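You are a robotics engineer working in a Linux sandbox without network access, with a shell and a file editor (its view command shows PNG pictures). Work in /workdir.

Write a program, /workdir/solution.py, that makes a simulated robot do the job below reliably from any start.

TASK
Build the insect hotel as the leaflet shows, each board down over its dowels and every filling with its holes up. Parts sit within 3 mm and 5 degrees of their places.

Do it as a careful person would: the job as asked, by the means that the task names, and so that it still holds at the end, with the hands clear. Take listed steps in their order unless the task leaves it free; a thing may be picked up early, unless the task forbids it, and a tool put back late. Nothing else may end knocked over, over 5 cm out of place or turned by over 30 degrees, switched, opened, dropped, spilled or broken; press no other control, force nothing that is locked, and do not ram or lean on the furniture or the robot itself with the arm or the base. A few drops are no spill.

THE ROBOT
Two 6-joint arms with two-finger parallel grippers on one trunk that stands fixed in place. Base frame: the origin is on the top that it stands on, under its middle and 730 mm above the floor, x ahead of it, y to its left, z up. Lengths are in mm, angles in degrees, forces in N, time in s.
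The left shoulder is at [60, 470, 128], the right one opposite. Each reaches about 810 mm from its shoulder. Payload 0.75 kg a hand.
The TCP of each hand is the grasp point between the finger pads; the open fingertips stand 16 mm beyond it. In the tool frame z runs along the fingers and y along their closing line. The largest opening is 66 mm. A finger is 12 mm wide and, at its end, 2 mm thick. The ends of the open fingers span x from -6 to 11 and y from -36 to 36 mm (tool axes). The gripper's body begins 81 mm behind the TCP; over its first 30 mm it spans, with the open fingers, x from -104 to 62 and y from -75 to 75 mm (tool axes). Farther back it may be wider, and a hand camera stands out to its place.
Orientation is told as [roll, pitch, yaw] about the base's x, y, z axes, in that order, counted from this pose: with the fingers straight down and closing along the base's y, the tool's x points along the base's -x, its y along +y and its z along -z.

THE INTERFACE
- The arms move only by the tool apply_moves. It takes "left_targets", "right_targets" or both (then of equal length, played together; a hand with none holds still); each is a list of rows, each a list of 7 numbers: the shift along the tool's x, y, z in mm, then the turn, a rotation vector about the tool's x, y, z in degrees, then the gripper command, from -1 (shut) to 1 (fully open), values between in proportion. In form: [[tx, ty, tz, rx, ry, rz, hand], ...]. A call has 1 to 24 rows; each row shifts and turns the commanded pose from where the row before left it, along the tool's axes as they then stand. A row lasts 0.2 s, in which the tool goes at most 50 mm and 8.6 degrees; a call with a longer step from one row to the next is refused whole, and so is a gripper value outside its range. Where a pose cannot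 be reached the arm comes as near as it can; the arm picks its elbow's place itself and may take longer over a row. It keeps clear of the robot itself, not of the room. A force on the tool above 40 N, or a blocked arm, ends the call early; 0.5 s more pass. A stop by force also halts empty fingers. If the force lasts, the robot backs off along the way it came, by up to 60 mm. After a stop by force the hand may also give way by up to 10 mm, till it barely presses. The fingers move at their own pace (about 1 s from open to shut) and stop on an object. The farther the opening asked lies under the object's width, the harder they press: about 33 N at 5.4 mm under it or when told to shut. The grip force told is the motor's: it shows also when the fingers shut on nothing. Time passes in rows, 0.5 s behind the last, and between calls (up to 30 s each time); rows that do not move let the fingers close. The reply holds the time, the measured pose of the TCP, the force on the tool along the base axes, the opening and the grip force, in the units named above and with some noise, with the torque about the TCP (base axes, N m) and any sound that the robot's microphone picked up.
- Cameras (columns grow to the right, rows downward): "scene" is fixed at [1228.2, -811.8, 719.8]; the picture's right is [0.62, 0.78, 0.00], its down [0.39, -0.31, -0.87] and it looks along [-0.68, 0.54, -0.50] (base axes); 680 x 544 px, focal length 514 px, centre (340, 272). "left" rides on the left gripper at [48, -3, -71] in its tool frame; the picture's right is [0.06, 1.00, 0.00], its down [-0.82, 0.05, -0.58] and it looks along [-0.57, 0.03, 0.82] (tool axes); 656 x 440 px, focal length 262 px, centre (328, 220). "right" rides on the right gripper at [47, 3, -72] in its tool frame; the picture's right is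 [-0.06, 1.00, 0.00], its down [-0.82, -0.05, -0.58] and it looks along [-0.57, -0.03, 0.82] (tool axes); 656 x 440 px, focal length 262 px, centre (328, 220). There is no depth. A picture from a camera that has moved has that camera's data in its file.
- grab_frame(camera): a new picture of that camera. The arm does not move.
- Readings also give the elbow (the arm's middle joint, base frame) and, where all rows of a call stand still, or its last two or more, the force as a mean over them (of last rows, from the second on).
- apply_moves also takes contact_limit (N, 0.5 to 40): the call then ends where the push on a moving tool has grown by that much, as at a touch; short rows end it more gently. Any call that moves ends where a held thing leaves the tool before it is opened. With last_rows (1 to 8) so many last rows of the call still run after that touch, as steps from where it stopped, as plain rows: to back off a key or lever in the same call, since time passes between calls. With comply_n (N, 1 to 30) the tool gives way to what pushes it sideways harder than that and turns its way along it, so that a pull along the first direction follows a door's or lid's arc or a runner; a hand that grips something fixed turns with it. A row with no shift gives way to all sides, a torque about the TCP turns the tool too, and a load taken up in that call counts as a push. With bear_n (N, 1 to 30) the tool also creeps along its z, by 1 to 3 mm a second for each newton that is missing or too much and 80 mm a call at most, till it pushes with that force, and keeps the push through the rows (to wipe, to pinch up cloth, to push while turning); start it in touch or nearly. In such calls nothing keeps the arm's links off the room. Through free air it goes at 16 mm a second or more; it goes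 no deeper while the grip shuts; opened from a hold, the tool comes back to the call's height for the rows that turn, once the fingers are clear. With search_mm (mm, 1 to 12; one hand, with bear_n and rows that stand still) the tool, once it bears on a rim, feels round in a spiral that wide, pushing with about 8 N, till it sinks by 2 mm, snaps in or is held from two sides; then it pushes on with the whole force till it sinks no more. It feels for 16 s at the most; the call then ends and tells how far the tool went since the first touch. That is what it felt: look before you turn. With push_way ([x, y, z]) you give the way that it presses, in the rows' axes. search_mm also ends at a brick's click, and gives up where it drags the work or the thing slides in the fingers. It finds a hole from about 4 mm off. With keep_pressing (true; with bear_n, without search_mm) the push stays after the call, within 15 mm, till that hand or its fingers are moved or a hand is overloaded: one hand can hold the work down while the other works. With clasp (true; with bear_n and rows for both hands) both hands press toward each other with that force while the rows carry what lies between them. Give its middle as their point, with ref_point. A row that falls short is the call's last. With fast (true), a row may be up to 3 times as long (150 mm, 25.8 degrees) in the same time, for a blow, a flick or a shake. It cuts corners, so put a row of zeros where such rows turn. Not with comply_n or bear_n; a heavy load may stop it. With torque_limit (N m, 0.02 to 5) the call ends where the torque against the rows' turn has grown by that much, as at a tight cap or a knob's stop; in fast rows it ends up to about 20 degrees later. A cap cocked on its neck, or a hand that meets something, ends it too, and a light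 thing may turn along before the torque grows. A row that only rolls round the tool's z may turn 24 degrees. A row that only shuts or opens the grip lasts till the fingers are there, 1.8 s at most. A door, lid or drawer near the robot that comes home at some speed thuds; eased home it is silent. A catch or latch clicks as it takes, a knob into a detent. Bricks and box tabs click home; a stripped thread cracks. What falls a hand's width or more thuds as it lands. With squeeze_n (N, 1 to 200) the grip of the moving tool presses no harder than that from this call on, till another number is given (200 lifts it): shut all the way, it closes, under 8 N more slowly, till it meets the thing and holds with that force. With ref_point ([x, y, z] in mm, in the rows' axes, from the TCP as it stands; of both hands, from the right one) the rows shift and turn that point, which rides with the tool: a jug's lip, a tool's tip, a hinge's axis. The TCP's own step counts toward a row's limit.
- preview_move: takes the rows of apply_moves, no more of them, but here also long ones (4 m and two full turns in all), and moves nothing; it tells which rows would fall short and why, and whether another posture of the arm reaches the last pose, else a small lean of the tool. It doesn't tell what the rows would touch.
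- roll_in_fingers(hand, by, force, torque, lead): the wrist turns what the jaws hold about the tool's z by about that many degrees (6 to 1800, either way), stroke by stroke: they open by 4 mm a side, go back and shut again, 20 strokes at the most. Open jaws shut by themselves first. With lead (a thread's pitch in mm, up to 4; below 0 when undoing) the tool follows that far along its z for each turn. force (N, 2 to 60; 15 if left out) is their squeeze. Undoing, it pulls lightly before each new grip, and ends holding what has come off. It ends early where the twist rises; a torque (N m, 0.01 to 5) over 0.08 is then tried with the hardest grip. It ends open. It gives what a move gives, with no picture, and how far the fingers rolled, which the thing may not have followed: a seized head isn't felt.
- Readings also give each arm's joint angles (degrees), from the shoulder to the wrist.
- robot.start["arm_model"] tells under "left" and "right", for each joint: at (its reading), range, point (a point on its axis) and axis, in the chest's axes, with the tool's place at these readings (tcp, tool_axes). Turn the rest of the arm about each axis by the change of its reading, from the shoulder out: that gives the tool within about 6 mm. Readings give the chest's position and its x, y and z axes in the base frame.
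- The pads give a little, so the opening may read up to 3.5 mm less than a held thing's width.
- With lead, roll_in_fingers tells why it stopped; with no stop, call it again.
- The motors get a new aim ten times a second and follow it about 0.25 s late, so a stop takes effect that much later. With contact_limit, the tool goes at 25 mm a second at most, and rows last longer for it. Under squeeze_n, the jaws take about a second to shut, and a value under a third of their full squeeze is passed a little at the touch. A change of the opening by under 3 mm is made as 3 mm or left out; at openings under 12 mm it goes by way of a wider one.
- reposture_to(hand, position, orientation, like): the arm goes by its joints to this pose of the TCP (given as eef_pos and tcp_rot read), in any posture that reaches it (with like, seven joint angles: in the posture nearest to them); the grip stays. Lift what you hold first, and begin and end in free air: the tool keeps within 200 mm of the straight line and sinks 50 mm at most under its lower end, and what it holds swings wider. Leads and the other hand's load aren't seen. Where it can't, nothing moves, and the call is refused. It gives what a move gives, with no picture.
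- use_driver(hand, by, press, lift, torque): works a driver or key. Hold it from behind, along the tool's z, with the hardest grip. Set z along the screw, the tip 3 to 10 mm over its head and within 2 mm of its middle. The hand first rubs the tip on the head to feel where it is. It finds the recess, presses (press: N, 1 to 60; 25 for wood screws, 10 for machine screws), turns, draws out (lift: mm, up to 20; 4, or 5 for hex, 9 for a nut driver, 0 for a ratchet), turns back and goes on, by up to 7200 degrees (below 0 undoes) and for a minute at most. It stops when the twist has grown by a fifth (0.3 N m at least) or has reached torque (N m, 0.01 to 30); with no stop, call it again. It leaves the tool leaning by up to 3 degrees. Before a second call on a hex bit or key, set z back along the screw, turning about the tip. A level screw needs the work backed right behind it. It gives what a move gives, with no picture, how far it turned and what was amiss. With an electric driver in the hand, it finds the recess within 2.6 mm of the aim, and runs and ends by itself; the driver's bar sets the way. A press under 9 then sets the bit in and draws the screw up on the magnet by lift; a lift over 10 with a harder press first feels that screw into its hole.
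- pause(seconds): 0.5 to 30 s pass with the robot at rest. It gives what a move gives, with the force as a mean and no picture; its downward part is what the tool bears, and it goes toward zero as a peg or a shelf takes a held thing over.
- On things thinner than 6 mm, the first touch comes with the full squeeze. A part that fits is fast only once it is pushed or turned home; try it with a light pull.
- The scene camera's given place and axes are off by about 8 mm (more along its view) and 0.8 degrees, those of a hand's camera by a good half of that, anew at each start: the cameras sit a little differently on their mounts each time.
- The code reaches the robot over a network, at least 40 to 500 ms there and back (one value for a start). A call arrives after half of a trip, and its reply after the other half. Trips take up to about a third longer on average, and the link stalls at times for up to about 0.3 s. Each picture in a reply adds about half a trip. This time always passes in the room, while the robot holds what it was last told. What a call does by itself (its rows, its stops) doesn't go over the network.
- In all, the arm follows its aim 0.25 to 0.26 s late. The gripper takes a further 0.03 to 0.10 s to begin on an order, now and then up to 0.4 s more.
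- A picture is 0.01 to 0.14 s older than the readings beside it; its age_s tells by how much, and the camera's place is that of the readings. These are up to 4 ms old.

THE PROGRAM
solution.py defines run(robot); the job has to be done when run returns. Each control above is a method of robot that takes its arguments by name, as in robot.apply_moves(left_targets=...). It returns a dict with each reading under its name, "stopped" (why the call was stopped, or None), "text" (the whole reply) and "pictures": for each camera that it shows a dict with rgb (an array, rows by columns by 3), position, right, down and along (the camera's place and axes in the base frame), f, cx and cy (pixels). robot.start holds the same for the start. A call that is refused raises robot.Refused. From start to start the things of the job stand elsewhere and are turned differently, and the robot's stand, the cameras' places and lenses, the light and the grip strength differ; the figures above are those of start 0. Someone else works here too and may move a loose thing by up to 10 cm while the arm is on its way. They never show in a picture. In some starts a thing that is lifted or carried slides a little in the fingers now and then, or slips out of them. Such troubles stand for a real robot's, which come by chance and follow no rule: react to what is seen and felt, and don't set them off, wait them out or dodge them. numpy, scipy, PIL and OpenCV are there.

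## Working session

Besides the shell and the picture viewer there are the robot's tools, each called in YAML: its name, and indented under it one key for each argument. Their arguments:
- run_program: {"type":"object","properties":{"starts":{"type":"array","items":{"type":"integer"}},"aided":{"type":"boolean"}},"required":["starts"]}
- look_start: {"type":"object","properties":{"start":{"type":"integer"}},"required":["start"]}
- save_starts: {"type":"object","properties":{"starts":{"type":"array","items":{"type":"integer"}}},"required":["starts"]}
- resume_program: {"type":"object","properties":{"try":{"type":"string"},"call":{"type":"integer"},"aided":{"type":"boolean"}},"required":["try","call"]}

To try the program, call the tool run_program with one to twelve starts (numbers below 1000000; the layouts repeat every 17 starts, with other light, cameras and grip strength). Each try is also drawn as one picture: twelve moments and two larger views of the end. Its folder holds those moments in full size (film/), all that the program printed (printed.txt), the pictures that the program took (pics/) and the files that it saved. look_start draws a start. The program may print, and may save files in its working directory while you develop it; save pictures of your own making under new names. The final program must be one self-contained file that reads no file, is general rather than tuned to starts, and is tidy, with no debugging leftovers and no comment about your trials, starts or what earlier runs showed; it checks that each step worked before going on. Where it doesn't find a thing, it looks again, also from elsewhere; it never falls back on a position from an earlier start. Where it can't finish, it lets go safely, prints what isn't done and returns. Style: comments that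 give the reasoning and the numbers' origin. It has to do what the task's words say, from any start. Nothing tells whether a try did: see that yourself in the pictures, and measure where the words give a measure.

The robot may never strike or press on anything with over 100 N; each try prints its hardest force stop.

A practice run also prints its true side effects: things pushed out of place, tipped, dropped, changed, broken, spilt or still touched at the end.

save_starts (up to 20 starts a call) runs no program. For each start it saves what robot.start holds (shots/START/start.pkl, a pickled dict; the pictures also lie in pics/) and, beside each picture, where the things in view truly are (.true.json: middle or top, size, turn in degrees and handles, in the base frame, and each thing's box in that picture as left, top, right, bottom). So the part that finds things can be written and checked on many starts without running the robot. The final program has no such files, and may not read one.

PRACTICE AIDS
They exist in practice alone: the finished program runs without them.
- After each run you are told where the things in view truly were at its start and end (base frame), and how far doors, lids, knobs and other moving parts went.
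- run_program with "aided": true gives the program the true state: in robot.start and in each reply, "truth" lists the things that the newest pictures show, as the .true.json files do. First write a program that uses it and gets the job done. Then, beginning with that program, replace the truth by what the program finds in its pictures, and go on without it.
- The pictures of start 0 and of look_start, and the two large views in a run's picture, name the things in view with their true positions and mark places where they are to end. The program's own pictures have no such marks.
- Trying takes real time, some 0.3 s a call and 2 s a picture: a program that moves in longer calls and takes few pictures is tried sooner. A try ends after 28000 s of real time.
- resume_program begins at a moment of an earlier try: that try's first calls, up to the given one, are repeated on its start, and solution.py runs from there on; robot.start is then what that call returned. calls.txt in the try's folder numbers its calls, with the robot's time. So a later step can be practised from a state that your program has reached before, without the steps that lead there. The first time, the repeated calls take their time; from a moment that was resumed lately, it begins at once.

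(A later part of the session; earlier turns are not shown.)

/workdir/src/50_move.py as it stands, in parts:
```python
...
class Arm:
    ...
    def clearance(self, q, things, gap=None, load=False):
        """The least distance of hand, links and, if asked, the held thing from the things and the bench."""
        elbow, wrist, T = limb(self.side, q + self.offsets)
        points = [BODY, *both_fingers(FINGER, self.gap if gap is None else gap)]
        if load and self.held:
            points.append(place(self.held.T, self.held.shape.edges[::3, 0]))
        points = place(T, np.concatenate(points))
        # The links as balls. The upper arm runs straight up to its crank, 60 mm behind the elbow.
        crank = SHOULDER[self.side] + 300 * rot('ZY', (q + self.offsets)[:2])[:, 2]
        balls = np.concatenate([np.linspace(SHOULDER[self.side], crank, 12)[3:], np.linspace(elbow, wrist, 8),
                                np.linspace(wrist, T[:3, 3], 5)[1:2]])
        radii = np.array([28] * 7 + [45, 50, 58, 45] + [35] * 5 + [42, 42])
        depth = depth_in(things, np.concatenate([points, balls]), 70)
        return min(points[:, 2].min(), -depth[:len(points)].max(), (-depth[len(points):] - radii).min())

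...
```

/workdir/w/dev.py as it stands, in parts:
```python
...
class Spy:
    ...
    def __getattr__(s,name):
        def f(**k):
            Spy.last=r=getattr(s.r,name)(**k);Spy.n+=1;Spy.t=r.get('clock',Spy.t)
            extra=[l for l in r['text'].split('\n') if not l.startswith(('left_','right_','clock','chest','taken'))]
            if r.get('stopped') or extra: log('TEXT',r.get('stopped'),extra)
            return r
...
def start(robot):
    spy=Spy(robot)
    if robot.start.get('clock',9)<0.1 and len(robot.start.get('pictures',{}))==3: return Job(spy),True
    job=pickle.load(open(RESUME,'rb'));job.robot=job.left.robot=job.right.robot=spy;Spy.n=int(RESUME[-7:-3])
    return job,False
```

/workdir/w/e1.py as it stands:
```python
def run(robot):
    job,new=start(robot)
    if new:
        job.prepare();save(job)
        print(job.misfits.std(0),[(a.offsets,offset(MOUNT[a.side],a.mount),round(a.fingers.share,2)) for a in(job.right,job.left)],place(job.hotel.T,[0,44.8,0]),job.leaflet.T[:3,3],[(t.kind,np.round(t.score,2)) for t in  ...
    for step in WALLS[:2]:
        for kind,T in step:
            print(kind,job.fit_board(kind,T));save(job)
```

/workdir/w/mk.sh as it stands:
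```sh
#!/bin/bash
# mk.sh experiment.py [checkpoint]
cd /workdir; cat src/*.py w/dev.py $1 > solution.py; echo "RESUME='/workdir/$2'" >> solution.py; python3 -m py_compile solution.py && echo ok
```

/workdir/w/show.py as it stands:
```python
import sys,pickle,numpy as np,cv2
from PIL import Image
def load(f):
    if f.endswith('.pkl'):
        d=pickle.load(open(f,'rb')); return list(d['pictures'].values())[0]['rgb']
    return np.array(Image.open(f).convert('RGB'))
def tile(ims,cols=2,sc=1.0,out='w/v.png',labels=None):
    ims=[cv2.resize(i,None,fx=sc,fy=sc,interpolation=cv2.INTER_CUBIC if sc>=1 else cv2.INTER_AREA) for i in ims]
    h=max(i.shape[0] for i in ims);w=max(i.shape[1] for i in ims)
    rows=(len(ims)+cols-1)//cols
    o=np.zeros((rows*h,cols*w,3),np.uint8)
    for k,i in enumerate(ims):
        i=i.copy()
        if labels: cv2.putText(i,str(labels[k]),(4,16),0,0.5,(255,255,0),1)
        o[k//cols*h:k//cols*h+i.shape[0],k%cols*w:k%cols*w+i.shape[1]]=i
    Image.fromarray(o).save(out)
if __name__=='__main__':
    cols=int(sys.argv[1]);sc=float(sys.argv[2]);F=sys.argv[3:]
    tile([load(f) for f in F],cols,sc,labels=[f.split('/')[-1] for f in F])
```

```bash
cd /workdir; sed -i 's/np.concatenate(\[points, balls\]), 70)/np.concatenate([points, balls]), 100)/' src/50_move.py; sed -i "s/^    spy=Spy(robot)$/    spy=Spy(robot);_m.__dict__.update(globals());sys.modules[__name__]=_m/" w/dev.py; w/mk.sh w/e1.py; cat runs/010_start2/log.txt | cut -c1-220
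```

```text
ok
[1 2s] TEXT None ["right joints allow a turn about the tool's z of: [170.0, -170.0]"]
[1 2s] r rise 7 [ 396. -471.  326.] err [ 0.6 -0.3 -3.5 -0.   0.7  0. ] dq [-5 37 28  0  6 -5] F [-6.5  0.3 -5.8] op 66.1 
[2 6s] TEXT None ["right joints allow a turn about the tool's z of: [170.0, -170.0]"]
[2 6s] r travel 9 [ 318. -155.  328.] err [ 0.2  3.6 -3.5 -1.2 -0.5 -0.2] dq [  85   96  -71 -130   37   48] F [-6.8 -9.2 -8.6] op 66.1 
[4 10s] TEXT None ["right joints allow a turn about the tool's z of: [170.0, -170.0]"]
[4 10s] r travel 12 [ 384. -560.  328.] err [ 0.5 -2.9 -3.2  1.7 -0.5  0.8] dq [-143    6   61  179  -60 -160] F [ 7.7 -3.   5.3] op 66.1 
[5 13s] TEXT None ["left joints allow a turn about the tool's z of: [210.0, -130.0]"]
[5 13s] l rise 6 [376. 185. 326.] err [ 0.8 -0.5 -3.6  0.4  0.5 -0. ] dq [ 4 41 13 -4 10  2] F [-6.7  6.  -7.4] op 66.1 
[6 16s] TEXT None ["left joints allow a turn about the tool's z of: [170.0, -170.0]"]
[6 16s] l travel 8 [316. 159. 333.] err [-2.5  0.7  1.4  0.2 -0.2 -0.5] dq [-36 -45  41  36   4  31] F [ 3.5 -4.8  1.7] op 66.1 
[8 20s] TEXT None ["left joints allow a turn about the tool's z of: [170.0, -170.0]"]
[8 20s] l travel 12 [382. 559. 326.] err [-1.4  2.8 -5.5 -1.9 -0.5  0. ] dq [ 165  -51  178 -204 -122   94] F [7.7 0.9 4.5] op 66.1 
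[10 24s] TEXT None ["left joints allow a turn about the tool's z of: [170.0, -170.0]"]
[10 24s] l travel 1 [385. 558. 329.] err [ 2.   1.4 -2.4  0.3  0.8  0.5] dq [-12  78 -45  47  35 -47] F [-6.4 -1.6 -4. ] op 66.1 
```

run_program:
  starts: [2]
  aided: true

```text
start 2: the program ran to its end; ended at 104 s after 46 calls; force stops 0; side effects: none; picture: runs/011_start2/film.png
truly, at the start (base frame, mm): hotel back board middle [369.0, 51.0, 12.0], turned -49.0 degrees; hotel side board middle [198.0, -256.0, 37.0], turned 39.0 degrees; hotel side board middle [92.0, -126.0, 37.0], turned 39.0 degrees; hotel cross board middle [145.0, -191.0, 37.0], turned 39.0 degrees; hotel cross board middle [251.0, -321.0, 37.0], turned 39.0 degrees; hotel divider middle [312.0, -187.0, 37.0], turned 39.0 degrees; hotel divider middle [242.0, -101.0, 37.0], turned 39.0 degrees; hotel ceiling board middle [171.0, -224.0, 37.0], turned 39.0 degrees; long roof board middle [118.0, -159.0, 41.0], turned 39.0 degrees; short roof board middle [225.0, -289.0, 41.0], turned 39.0 degrees; drilled nest block middle [664.0, 65.0, 31.0], turned 88.0 degrees; drilled nest block middle [684.0, 277.0, 34.0], turned 162.0 degrees; clay nest brick middle [722.0, 216.0, 34.0], turned 46.0 degrees; clay nest brick middle [546.0, 301.0, 34.0], turned 130.0 degrees; reed bundle middle [686.0, 165.0, 34.0], turned -79.0 degrees; reed bundle middle [563.0, 16.0, 25.0], turned 170.0 degrees
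truly, at the end (base frame, mm): hotel back board middle [369.0, 51.0, 12.0], turned -49.0 degrees; hotel side board middle [198.0, -256.0, 37.0], turned 39.0 degrees; hotel side board middle [92.0, -126.0, 37.0], turned 39.0 degrees; hotel cross board middle [145.0, -191.0, 37.0], turned 39.0 degrees; hotel cross board middle [251.0, -321.0, 37.0], turned 39.0 degrees; hotel divider middle [312.0, -187.0, 37.0], turned 39.0 degrees; hotel divider middle [242.0, -101.0, 37.0], turned 39.0 degrees; hotel ceiling board middle [171.0, -224.0, 37.0], turned 39.0 degrees; long roof board middle [118.0, -159.0, 41.0], turned 39.0 degrees; short roof board middle [225.0, -289.0, 41.0], turned 39.0 degrees; drilled nest block middle [664.0, 65.0, 31.0], turned 88.0 degrees; drilled nest block middle [684.0, 277.0, 34.0], turned 162.0 degrees; clay nest brick middle [722.0, 216.0, 34.0], turned 46.0 degrees; clay nest brick middle [546.0, 301.0, 34.0], turned 130.0 degrees; reed bundle middle [686.0, 165.0, 34.0], turned -79.0 degrees; reed bundle middle [563.0, 16.0, 25.0], turned 170.0 degrees
[0.9 1.  0.9 1.  1.5 0.7] [(array([-0.7, -0.4,  0.2,  3.4,  1.1, -0.7]), array([ -1.2,   2.9, -10.4,  -0.4,   0.1,  -0.4]), np.float64(1.0)), (array([ 0.4, -0.6,  0.9, -0.1,  2. ,  2.7]), array([ 1. ,  0.7, -4.4,  0.2,  0.1, -0.2]), np.float64(1.0))] [362.3  54.1   0. ] [264.6 200.2   2.9] [('divider', array([  0.4,   0.5, 307. ])), ('divider', array([  0.3,   0.4, 194. ]))]
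side False
side False
cross False
cross False
```

```bash
cd /workdir; sed -i "s/'clock','chest','taken'))\]/'clock','chest','taken')) and 'joints allow' not in l]/" w/dev.py; grep -v TEXT runs/011_start2/log.txt | cut -c1-170 | sed -n 8,50p; python3 w/show.py 4 0.6 $(ls runs/011_start2/pics/*right.png | tail -8)
```

```text
[11 27s] fit 0011_1 hotel [-1.2  0.3 -0.9 -0.4  0.3  0. ] 691 0.91
[12 30s] l travel 4 [256.  51. 139.] err [-1.5  0.9  3.5 -0.3 -0.4 -0.3] dq [-27 -68  43  37 -11 -13] F [ 1.4 -7.9 -0.2] op 66.1 
[13 30s] fit 0013_2 hotel [-2.1  1.  -1.3 -0.4  0.3 -0. ] 588 0.91
[14 36s] l travel 20 [374. 136. 140.] err [ 0.6  0.5  4.5 -1.  -0.1  0.6] dq [ 36 -70  42 -84 -41  17] F [ 1.5 -1.2 -1.3] op 66.1 
[15 36s] fit 0015_3 hotel [-1.5 -1.1 -0.4 -0.3  0.3  0.3] 610 0.73
[16 38s] l travel 4 [358. 137. 222.] err [ 1.8 -0.4 -3.9  0.5  0.7 -0.3] dq [ 21  98 -69 -19  68  45] F [ 0.8  1.1 -3.4] op 66.1 
[17 38s] fit 0017_4 hotel [-1.3 -1.1 -0.4  0.   0.2  0.1] 716 0.82
[18 44s] l travel 18 [382. 558. 330.] err [-1.2  1.9 -1.3 -1.   0.1 -0.1] dq [ 88   0  29 -95   5  61] F [ 0.9  0.3 -3.4] op 66.1 
[19 49s] r travel 18 [370. -49. 204.] err [  4.    2.  -12.9  -1.6   0.5  -0.2] dq [   4  215 -129  -62   69   21] F [-6.5 -8.5 -4.2] op 66.1 
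[20 49s] fit 0020_5 hotel [ 3.5  2.5 -1.   0.  -0.3 -0.4] 631 0.92
[21 52s] r travel 4 [385. -48. 127.] err [ 2.8 -3.3 -0.4 -0.2  0.1 -0.5] dq [-45  -5  14  -8  10   9] F [7.2 9.  1.2] op 66.1 
[22 52s] fit 0022_6 hotel [ 4.5  2.9 -0.8  0.5 -0.3 -0.7] 558 0.9
[23 56s] r travel 13 [274. -58. 129.] err [-1.2 -0.2  3.4  0.4 -0.7  0.5] dq [ 20 -63  40 -43 -45 -13] F [ 3.4  7.6 -0.4] op 66.1 
[24 56s] fit 0024_7 hotel [ 6.   2.3 -2.7 -0.2 -0.7 -0.8] 583 0.9
[25 59s] r travel 6 [263.  28. 123.] err [-0.5 -0.9 -5.  -0.8 -0.3 -0.5] dq [ 24  62  -2 -60  45  67] F [-1.  -9.5 -1.5] op 66.1 
[26 59s] fit 0026_8 hotel [ 5.6  3.5 -2.9 -0.7 -0.4 -0.4] 572 0.91
[27 62s] r travel 3 [266.  15. 216.] err [ 0.9  0.8 -1.3 -0.1  0.9  0.3] dq [ -39   72 -108   88   72  -57] F [-4.  -9.4 -5.1] op 66.1 
[28 62s] fit 0028_9 hotel [ 3.8  3.7 -2.4 -0.5 -0.2 -0.2] 681 0.89
[29 66s] r travel 12 [ 287. -107.  132.] err [ 0.8 -0.5  5.2  1.  -0.5 -0.2] dq [-19 -79  32  52 -63 -39] F [ 2.4  7.2 -1.2] op 66.1 
[30 66s] fit 0030_0 hotel [ 6.9  2.1 -3.2  0.  -0.8 -1. ] 582 0.89
[31 71s] r travel 9 [450.  45. 180.] err [ 0.7  0.5 -8.3 -1.1  0.4 -0. ] dq [  8 100 -58 -42  66  16] F [-8.3 -9.7 -2.6] op 66.1 
[33 74s] r travel 3 [440.  59. 188.] err [-0.9  0.4  0.4  0.1  0.4  0. ] dq [ -1   7 -21  31  32   8] F [-7.9 -9.3 -3.8] op 66.1 
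[35 77s] r travel 6 [466.  43. 187.] err [-0.1  0.8 -0.7 -0.2 -0.3  0.2] dq [ 11   9   3 -31 -18  -7] F [-5.1 -7.9 -1.8] op 66.1 
[37 81s] r travel 3 [392.  91. 239.] err [-2.3  0.9 -1.6 -0.1  0.2  0.3] dq [19 -6 34 11 -7 -6] F [ -6.5 -12.7  -4.9] op 66.1 
[39 87s] r travel 8 [ 539. -133.  298.] err [ 1.3 -5.  -2.6  1.   1.  -0.3] dq [-96 -56 172 158 -56 -52] F [5.3 3.8 0.7] op 66.1 
[41 92s] r travel 7 [435.  22. 170.] err [ 3.2  1.9 -1.  -0.7 -1.5 -0.1] dq [  39   64  -76 -194  -19   67] F [1.7 1.2 2.7] op 66.1 
[43 98s] r travel 4 [369. 115. 190.] err [-0.8 -0.2  1.6  0.1  0.1 -0.1] dq [  4 -13  -8   3  21  20] F [ -5.9 -11.2  -1.9] op 66.1 
[45 104s] r travel 6 [543. -14. 186.] err [ 3.5 -2.4 -2.2 -0.1  0.5 -0.2] dq [ -49   67 -100   59   77  -49] F [-9.1 -9.1 -2.6] op 66.1 
[46 104s] CHECKPOINT 46
[46 104s] >> [0.9 1.  0.9 1.  1.5 0.7] [(array([-0.7, -0.4,  0.2,  3.4,  1.1, -0.7]), array([ -1.2,   2.9, -10.4,  -0.4,   0.1,  -0.4]), np.float64(1.0)), (array([ 0.4, -
[46 104s] >> side False
[46 104s] CHECKPOINT 46
[46 104s] >> side False
[46 104s] CHECKPOINT 46
[46 104s] >> cross False
[46 104s] CHECKPOINT 46
[46 104s] >> cross False
[46 104s] CHECKPOINT 46
```

View /workdir/w/v.png

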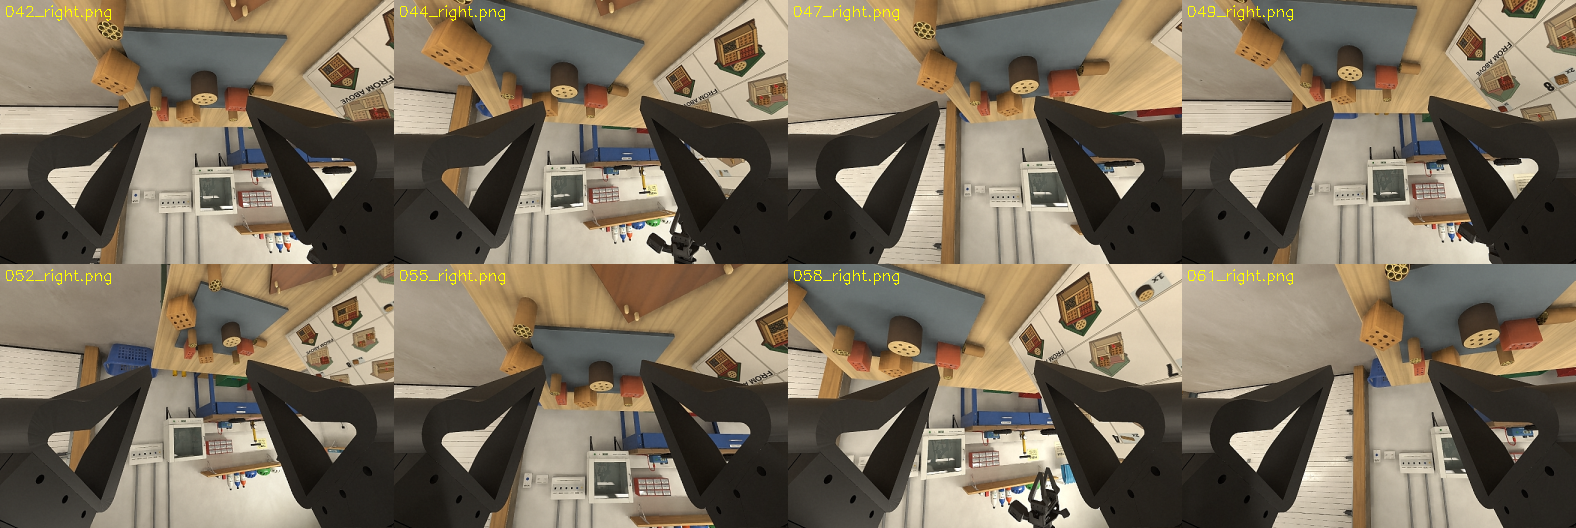

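```bash
cd /workdir; ls; wc -l src/*.py w/dev.py w/e1.py; cat w/mk.sh
```

```text
__pycache__
pics
runs
shots
solution.py
src
start0
w
   88 src/10_geom.py
   52 src/20_arm.py
  217 src/30_vision.py
   94 src/35_parts.py
  245 src/40_find.py
  225 src/50_move.py
  245 src/60_job.py
   54 w/dev.py
    8 w/e1.py
 1228 total
#!/bin/bash
# mk.sh experiment.py [checkpoint]
cd /workdir; cat src/*.py w/dev.py $1 > solution.py; echo "RESUME='/workdir/$2'" >> solution.py; python3 -m py_compile solution.py && echo ok
```

```bash
cd /workdir; cat src/10_geom.py src/20_arm.py src/30_vision.py
```

```text
import itertools
import math

import cv2
import numpy as np
from scipy.optimize import least_squares
from scipy.spatial import ConvexHull
from scipy.spatial.transform import Rotation

# ---------------------------------------------------------------------------------------------
# Poses are 4 x 4 matrices; lengths are in mm and angles in degrees.
# ---------------------------------------------------------------------------------------------

X, Y, Z = np.eye(3)
inv = np.linalg.inv
norm = np.linalg.norm


def rot(axes, angles):
    """Turns about these axes, each taken as the turns before have left it."""
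    R = np.eye(3)
    for axis, angle in zip(axes.upper(), np.atleast_1d(angles)):
        c, s = math.cos(math.radians(angle)), math.sin(math.radians(angle))
        R = R @ {'X': ((1, 0, 0), (0, c, -s), (0, s, c)), 'Y': ((c, 0, s), (0, 1, 0), (-s, 0, c)),
                 'Z': ((c, -s, 0), (s, c, 0), (0, 0, 1))}[axis]
    return R


def turn(vector):
    return Rotation.from_rotvec(np.asarray(vector, float), degrees=True).as_matrix()


def turn_of(R):
    return Rotation.from_matrix(R[:3, :3]).as_rotvec(degrees=True)


def pose(p=(0, 0, 0), R=np.eye(3)):
    T = np.eye(4)
    T[:3, :3], T[:3, 3] = R, p
    return T


def flat(x, y, yaw, z=0.0):
    return pose((x, y, z), rot('z', yaw))


def place(T, points):
    return np.asarray(points, float) @ T[:3, :3].T + T[:3, 3]


def shifted(T, step):
    return pose(T[:3, 3] + step, T[:3, :3])


def twisted(T, twist, about=None):
    """T shifted by twist[:3] and turned by twist[3:] about a point, all in base axes."""
    about = T[:3, 3] if about is None else about
    R = turn(twist[3:])
    return pose(about + twist[:3] + R @ (T[:3, 3] - about), R @ T[:3, :3])


def twist_to(A, B):
    return np.r_[B[:3, 3] - A[:3, 3], turn_of(B[:3, :3] @ A[:3, :3].T)]


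def bearing(v):
    return np.degrees(np.arctan2(v[1], v[0]))


def wrap(angle, period=360.0):
    return (angle + period / 2) % period - period / 2


def unit(v):
    v = np.asarray(v, float)
    return v / np.maximum(norm(v, axis=-1, keepdims=True), 1e-9)



def nudged(T, twist):
    """T moved by a twist in its own axes."""
    return T @ pose(twist[:3], turn(twist[3:]))


def offset(A, B):
    """The twist in A's axes that takes A to B."""
    move = inv(A) @ B
    return np.r_[move[:3, 3], turn_of(move)]


# ---------------------------------------------------------------------------------------------
# The arms' geometry
# ---------------------------------------------------------------------------------------------

SHOULDER = {'left': np.array([60.0, 470, 128]), 'right': np.array([60.0, -470, 128])}
# Link lengths, as in robot.start["arm_model"]; the upper arm is cranked by 60 mm.
UPPER, FORE, HAND = np.hypot(300, 60), 300.0, 199.8
CRANK = np.degrees(np.arctan2(60, 300))
# Joint ranges, less a margin; elbow and wrist also keep away from being stretched straight.
LOWEST = np.array([-150, -85, 35, -150, 14, -165])
HIGHEST = np.array([150, 66, 160, 150, 120, 165])
REACH = 590.0           # of the wrist from the shoulder, with the elbow at that margin
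DOWN = np.diag([-1.0, 1, -1])
MOUNT = {'left': pose((47.4, -2.7, -71.1), rot('ZXZ', (-93.45, 35.06, 180))),
         'right': pose((47.7, 2.8, -72.2), rot('ZXZ', (-86.55, 35.06, 180)))}
WIDE = 66.0
TIP = np.array([3.4, 0, 16.7])      # the middle between the fingertips, in the tool's frame


def limb(side, q):
    """Elbow, wrist and tool pose at these joint angles."""
    R = rot('ZY', (q[0], q[1] + CRANK))
    elbow = SHOULDER[side] + UPPER * R[:, 2]
    R = rot('ZY', (q[0], q[1] + q[2]))
    wrist = elbow + FORE * R[:, 2]
    R = R @ rot('ZYZ', q[3:])
    return elbow, wrist, pose(wrist + HAND * R[:, 2], R)


def joints(side, T):
    """Joint angles for a tool pose, elbow up; a pose out of reach gives the stretched arm."""
    w = T[:3, 3] - HAND * T[:3, 2] - SHOULDER[side]
    d = min(max(norm(w), 50), UPPER + FORE - 0.1)
    drop = math.degrees(math.atan2(norm(w[:2]), w[2]))
    upper = drop - math.degrees(math.acos((UPPER**2 + d * d - FORE**2) / (2 * UPPER * d)))
    fore = drop + math.degrees(math.acos((FORE**2 + d * d - UPPER**2) / (2 * FORE * d)))
    R = rot('ZY', (bearing(w), fore)).T @ T[:3, :3]
    return np.array([bearing(w), upper - CRANK, fore - upper + CRANK, bearing(R[:, 2]),
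                     bearing((R[2, 2], norm(R[:2, 2]))), bearing((-R[2, 0], R[2, 1]))])


def tool(tip, heading, tilt=0.0, roll=0.0):
    """The tool pose with its fingertips at tip, closing across the heading and leaning to it by tilt."""
    R = rot('ZXY', (heading, roll, 180 - tilt))
    return pose(tip - R @ TIP, R)


def camera_pose(picture):
    axes = np.array([picture['right'], picture['down'], picture['along']], float).T
    return pose(picture['position'], Rotation.from_matrix(axes).as_matrix())


# ---------------------------------------------------------------------------------------------
# Seeing: models of the things are fitted to the edges in the hand cameras' pictures
# ---------------------------------------------------------------------------------------------

def tint(rgb):
    """Two colour ratios and a lightly weighted brightness, as logarithms: shade moves only the last."""
    log = np.log(np.asarray(rgb, np.float32) + 6)
    return np.stack([log[..., 0] - log[..., 1], log[..., 1] - log[..., 2], 0.3 * log[..., 1]], -1)


# Typical colours of upward faces; each camera's cast is taken off by way of the bench top.
PAINT = {name: tint(rgb) for name, rgb in {
    'bench': (190, 163, 118), 'mat': (95, 108, 118), 'card': (205, 200, 190), 'back': (128, 82, 60),
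    'pine': (220, 190, 135), 'red': (185, 70, 55), 'green': (70, 115, 70), 'block': (200, 145, 80),
    'brick': (190, 90, 65), 'sleeve': (140, 100, 55), 'cane': (170, 150, 90), 'bark': (60, 45, 35),
    'grain': (225, 200, 145), 'hole': (55, 40, 25), 'finger': (45, 44, 44)}.items()}


def strokes(a, b, step):
    """Evenly spaced points of a segment, each with the segment's direction."""
    a, b = np.array(a, float), np.array(b, float)
    n = max(1, round(norm(b - a) / step))
    return [(a + (b - a) * (i + 0.5) / n, unit(b - a)) for i in range(n)]


class Solid:
    """A convex body: its bounding planes, their colours and points along its edges."""

    def __init__(self, points, paint, top=None, step=4.0):
        hull = ConvexHull(points)
        self.points = hull.points[hull.vertices]
        self.centre = self.points.mean(0)
        self.radius = norm(self.points - self.centre, axis=1).max()
        self.planes = hull.equations[np.unique(hull.equations.round(4), axis=0, return_index=True)[1]]
        self.tints = np.where(abs(self.planes[:, 2:3]) > 0.99, PAINT[top or paint], PAINT[paint])
        edges = []
        for f, corners in enumerate(hull.simplices):
            for k, g in enumerate(hull.neighbors[f]):
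                n1, n2 = hull.equations[[f, g], :3]
                if g > f and n1 @ n2 < 0.9999:
                    edges += [(*s, n1, n2) for s in strokes(*hull.points[np.delete(corners, k)], step)]
        self.edges = np.array(edges)


def prism(outline, z0, z1, paint, **options):
    return Solid([(x, y, z) for x, y in outline for z in (z0, z1)], paint, **options)


def rectangle(length, width):
    return np.array([(1, 1), (-1, 1), (-1, -1), (1, -1)]) * [length / 2, width / 2]


def circle(radius, n, centre=(0, 0)):
    a = np.arange(n) * 2 * np.pi / n
    return radius * np.c_[np.cos(a), np.sin(a)] + centre


class Shape:
    """Solids, and drawn edges such as the rims of holes: (point, direction, normal, change of tint)."""

    def __init__(self, solids, drawn=(), hulls=None):
        self.solids, self.hulls = solids, hulls or solids
        self.foot = np.array([p for s in solids[:1] for p in s.points if p[2] < 1])
        self.drawn = np.array(drawn).reshape(-1, 4, 3)
        self.edges = np.concatenate([s.edges for s in solids] + [np.zeros((0, 4, 3))])


class Thing:
    def __init__(self, shape, T, kind=None):
        self.shape, self.T, self.kind = shape, T, kind


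def depth_in(things, points, reach=30):
    """How deep each point lies in the things; negative outside them, and told only within reach."""
    deepest = np.full(len(points), -float(reach))
    for thing in things:
        local = place(inv(thing.T), points)
        for solid in thing.shape.hulls:
            near = norm(local - solid.centre, axis=1) < solid.radius + reach
            if near.any():
                depth = -(local[near] @ solid.planes[:, :3].T + solid.planes[:, 3]).max(1)
                deepest[near] = np.maximum(deepest[near], depth)
    return deepest


def sample(image, uv):
    grid = uv.astype(np.float32).reshape(len(uv), -1, 2)
    found = cv2.remap(image, grid, None, cv2.INTER_LINEAR, borderMode=cv2.BORDER_REPLICATE)
    return found.reshape(uv.shape[:-1] + image.shape[2:])


class View:
    """A picture with the true place of its camera and the part of it that the fingers hide."""

    def __init__(self, picture, T, balance=0.0):
        self.rgb = np.asarray(picture['rgb'], np.float32)
        self.f, self.c = picture['f'], np.array([picture['cx'], picture['cy']]) - 0.5
        self.T, self.balance = T, balance
        self.hidden = np.zeros(self.rgb.shape[:2], np.uint8)

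    def hide(self, points):
        uv = np.clip(self.project(points)[0], -5000, 5000)
        outline = cv2.convexHull(uv.round().astype(np.int32))
        cv2.fillConvexPoly(self.hidden, outline, 1)
        cv2.polylines(self.hidden, [outline], True, 1, 9)

    def project(self, points):
        q = place(inv(self.T), points)
        return self.c + self.f * q[..., :2] / np.maximum(q[..., 2:], 1.0), q[..., 2]

    def shows(self, uv, depth):
        h, w = self.hidden.shape
        inside = (depth > 12) & (uv > 3).all(-1) & (uv < [w - 4, h - 4]).all(-1)
        at = np.where(inside[..., None], uv, 0).round().astype(int)
        return inside & (self.hidden[at[..., 1], at[..., 0]] == 0)

    def cast(self, things, uv):
        """Depth and tint that the model predicts at these pixels."""
        rays = np.c_[(uv - self.c) / self.f, np.ones(len(uv))] @ self.T[:3, :3].T
        depth = self.T[2, 3] / np.maximum(-rays[:, 2], 1e-3)
        colour = np.tile(PAINT['bench'], (len(uv), 1))
        for thing in things:
            eye, local = place(inv(thing.T), self.T[:3, 3]), rays @ thing.T[:3, :3]
            ways = unit(local)
            for solid in thing.shape.solids:
                to = solid.centre - eye
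                near = np.flatnonzero(to @ to - (ways @ to)**2 < solid.radius**2)
                slope = local[near] @ solid.planes[:, :3].T
                t = -(solid.planes[:, :3] @ eye + solid.planes[:, 3]) / np.where(abs(slope) < 1e-9, 1e-9, slope)
                enter = np.where(slope < 0, t, -1e9)
                face, enter = enter.argmax(1), enter.max(1)
                hit = (enter < np.where(slope < 0, 1e9, t).min(1)) & (enter > 0) & (enter < depth[near])
                depth[near[hit]] = enter[hit]
                # The light comes from above: a wall is about a third darker than a top.
                shade = 0.12 * (solid.planes[face[hit], :3] @ thing.T[2, :3] - 1)
                colour[near[hit]] = solid.tints[face[hit]] + np.outer(shade, Z)
        return depth, colour

    def marks(self, thing, others):
        """The thing's edge points that should show: model point, pixel, normal, change of tint."""
        edges, drawn = thing.shape.edges, thing.shape.drawn
        eye = place(inv(thing.T), self.T[:3, 3])
        front1, front2 = (((eye - edges[:, 0]) * edges[:, k]).sum(1) > 0 for k in (2, 3))
        sharp = (edges[:, 2] * edges[:, 3]).sum(1) < 0.6
        edges = edges[(front1 != front2) | (front1 & front2 & sharp)]
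        drawn = drawn[(unit(eye - drawn[:, 0]) * drawn[:, 2]).sum(1) > 0.3]
        both = np.concatenate([edges, drawn])
        uv, depth = self.project(place(thing.T, both[:, 0]))
        keep = np.flatnonzero(self.shows(uv, depth))
        both, uv, depth = both[keep], uv[keep], depth[keep]
        along = unit(self.project(place(thing.T, both[:, 0] + 0.1 * both[:, 1]))[0] - uv)
        across = along[:, ::-1] * [1, -1]
        far, colour = self.cast([thing, *others], np.concatenate([uv, uv + 1.5 * across, uv - 1.5 * across]))
        colour = colour.reshape(3, -1, 3)
        change = np.where((keep < len(edges))[:, None], colour[1] - colour[2], both[:, 3])
        good = (far[:len(uv)] > depth - 0.7) & (norm(change, axis=1) > 0.04)
        return both[good, 0], uv[good], across[good], change[good]

    def seek(self, uv, across, change, radius):
        """For each mark, how far across it the best edge with the expected change of tint lies."""
        t = np.arange(-radius - 2, radius + 2.01, 0.5)
        line = uv[:, None] + t[None, :, None] * across[:, None]
        along = (across[:, ::-1] * [1, -1])[:, None]
        profile = sum(sample(self.rgb, line + k * along) for k in (-1, 0, 1)) / 3
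        tints = tint(profile)
        step = tints[:, 8:] - tints[:, :-8]
        slope = norm(profile[:, 5:-3] - profile[:, 3:-5], axis=2)
        t = t[4:-4]
        agree = np.clip((unit(step) * unit(change)[:, None]).sum(2), 0, 1)**2
        size = np.minimum(norm(step, axis=2) / norm(change, axis=1)[:, None], 1)
        peak = np.zeros(slope.shape, bool)
        peak[:, 1:-1] = (slope[:, 1:-1] >= slope[:, 2:]) & (slope[:, 1:-1] >= slope[:, :-2])
        score = peak * np.sqrt(slope) * agree * size * np.exp(-0.5 * (t / radius)**2)
        i, j = np.arange(len(uv)), np.clip(score.argmax(1), 1, len(t) - 2)
        before, top, after = slope[i, j - 1], slope[i, j], slope[i, j + 1]
        return t[j] + 0.25 * (after - before) / np.maximum(2 * top - before - after, 1e-3), score[i, j] > 0.8


class Fit:
    """Fits a thing's pose to its edges in some views.

    spread says how far the pose may be off, along and about its own axes. The result is the pose T,
    its information matrix, the number of marks that should show and the share of them that do.
    """

    def __init__(self, thing, views, others, spread, radii=(8, 4, 2.5, 2), prior=None):
        others = [o for o in others if o is not thing]
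        prior = thing.T if prior is None else prior
        trial, pull = Thing(thing.shape, thing.T), np.diag(1 / np.square(spread))
        self.T, self.info, self.count, self.share = thing.T, np.zeros((6, 6)), 0, 0.0
        for radius in radii:
            found, self.count = [], 0
            for view in views:
                points, uv, across, change = view.marks(trial, others)
                if len(points):
                    t, ok = view.seek(uv, across, change, radius)
                    found.append((view, points[ok], (uv + t[:, None] * across)[ok], across[ok]))
                    self.count += len(points)
            if not found:
                return
            for scale in np.array([0.5, 0.25, 0.25]) * radius:
                miss, slopes = (np.concatenate(part) for part in zip(*(self.misses(trial.T, *f) for f in found)))
                # Neighbouring marks share their errors, so each counts as good to 0.6 px only.
                weights = 1 / (1 + (miss / scale)**2) / max(0.6, scale)**2
                self.info = slopes.T @ (weights[:, None] * slopes)
                push = slopes.T @ (weights * miss) + pull @ offset(trial.T, prior)
                trial.T = nudged(trial.T, np.linalg.solve(self.info + pull, push))
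        self.T, self.share = trial.T, (abs(miss) < 1.0).sum() / self.count

    @staticmethod
    def misses(T, view, points, uv, across):
        seen, depth = view.project(place(T, points))
        pulled = np.c_[across * view.f, -(across * (seen - view.c)).sum(1)] / depth[:, None]
        pulled = pulled @ view.T[:3, :3].T @ T[:3, :3]
        return ((uv - seen) * across).sum(1), np.c_[pulled, np.radians(np.cross(points, pulled))]
```

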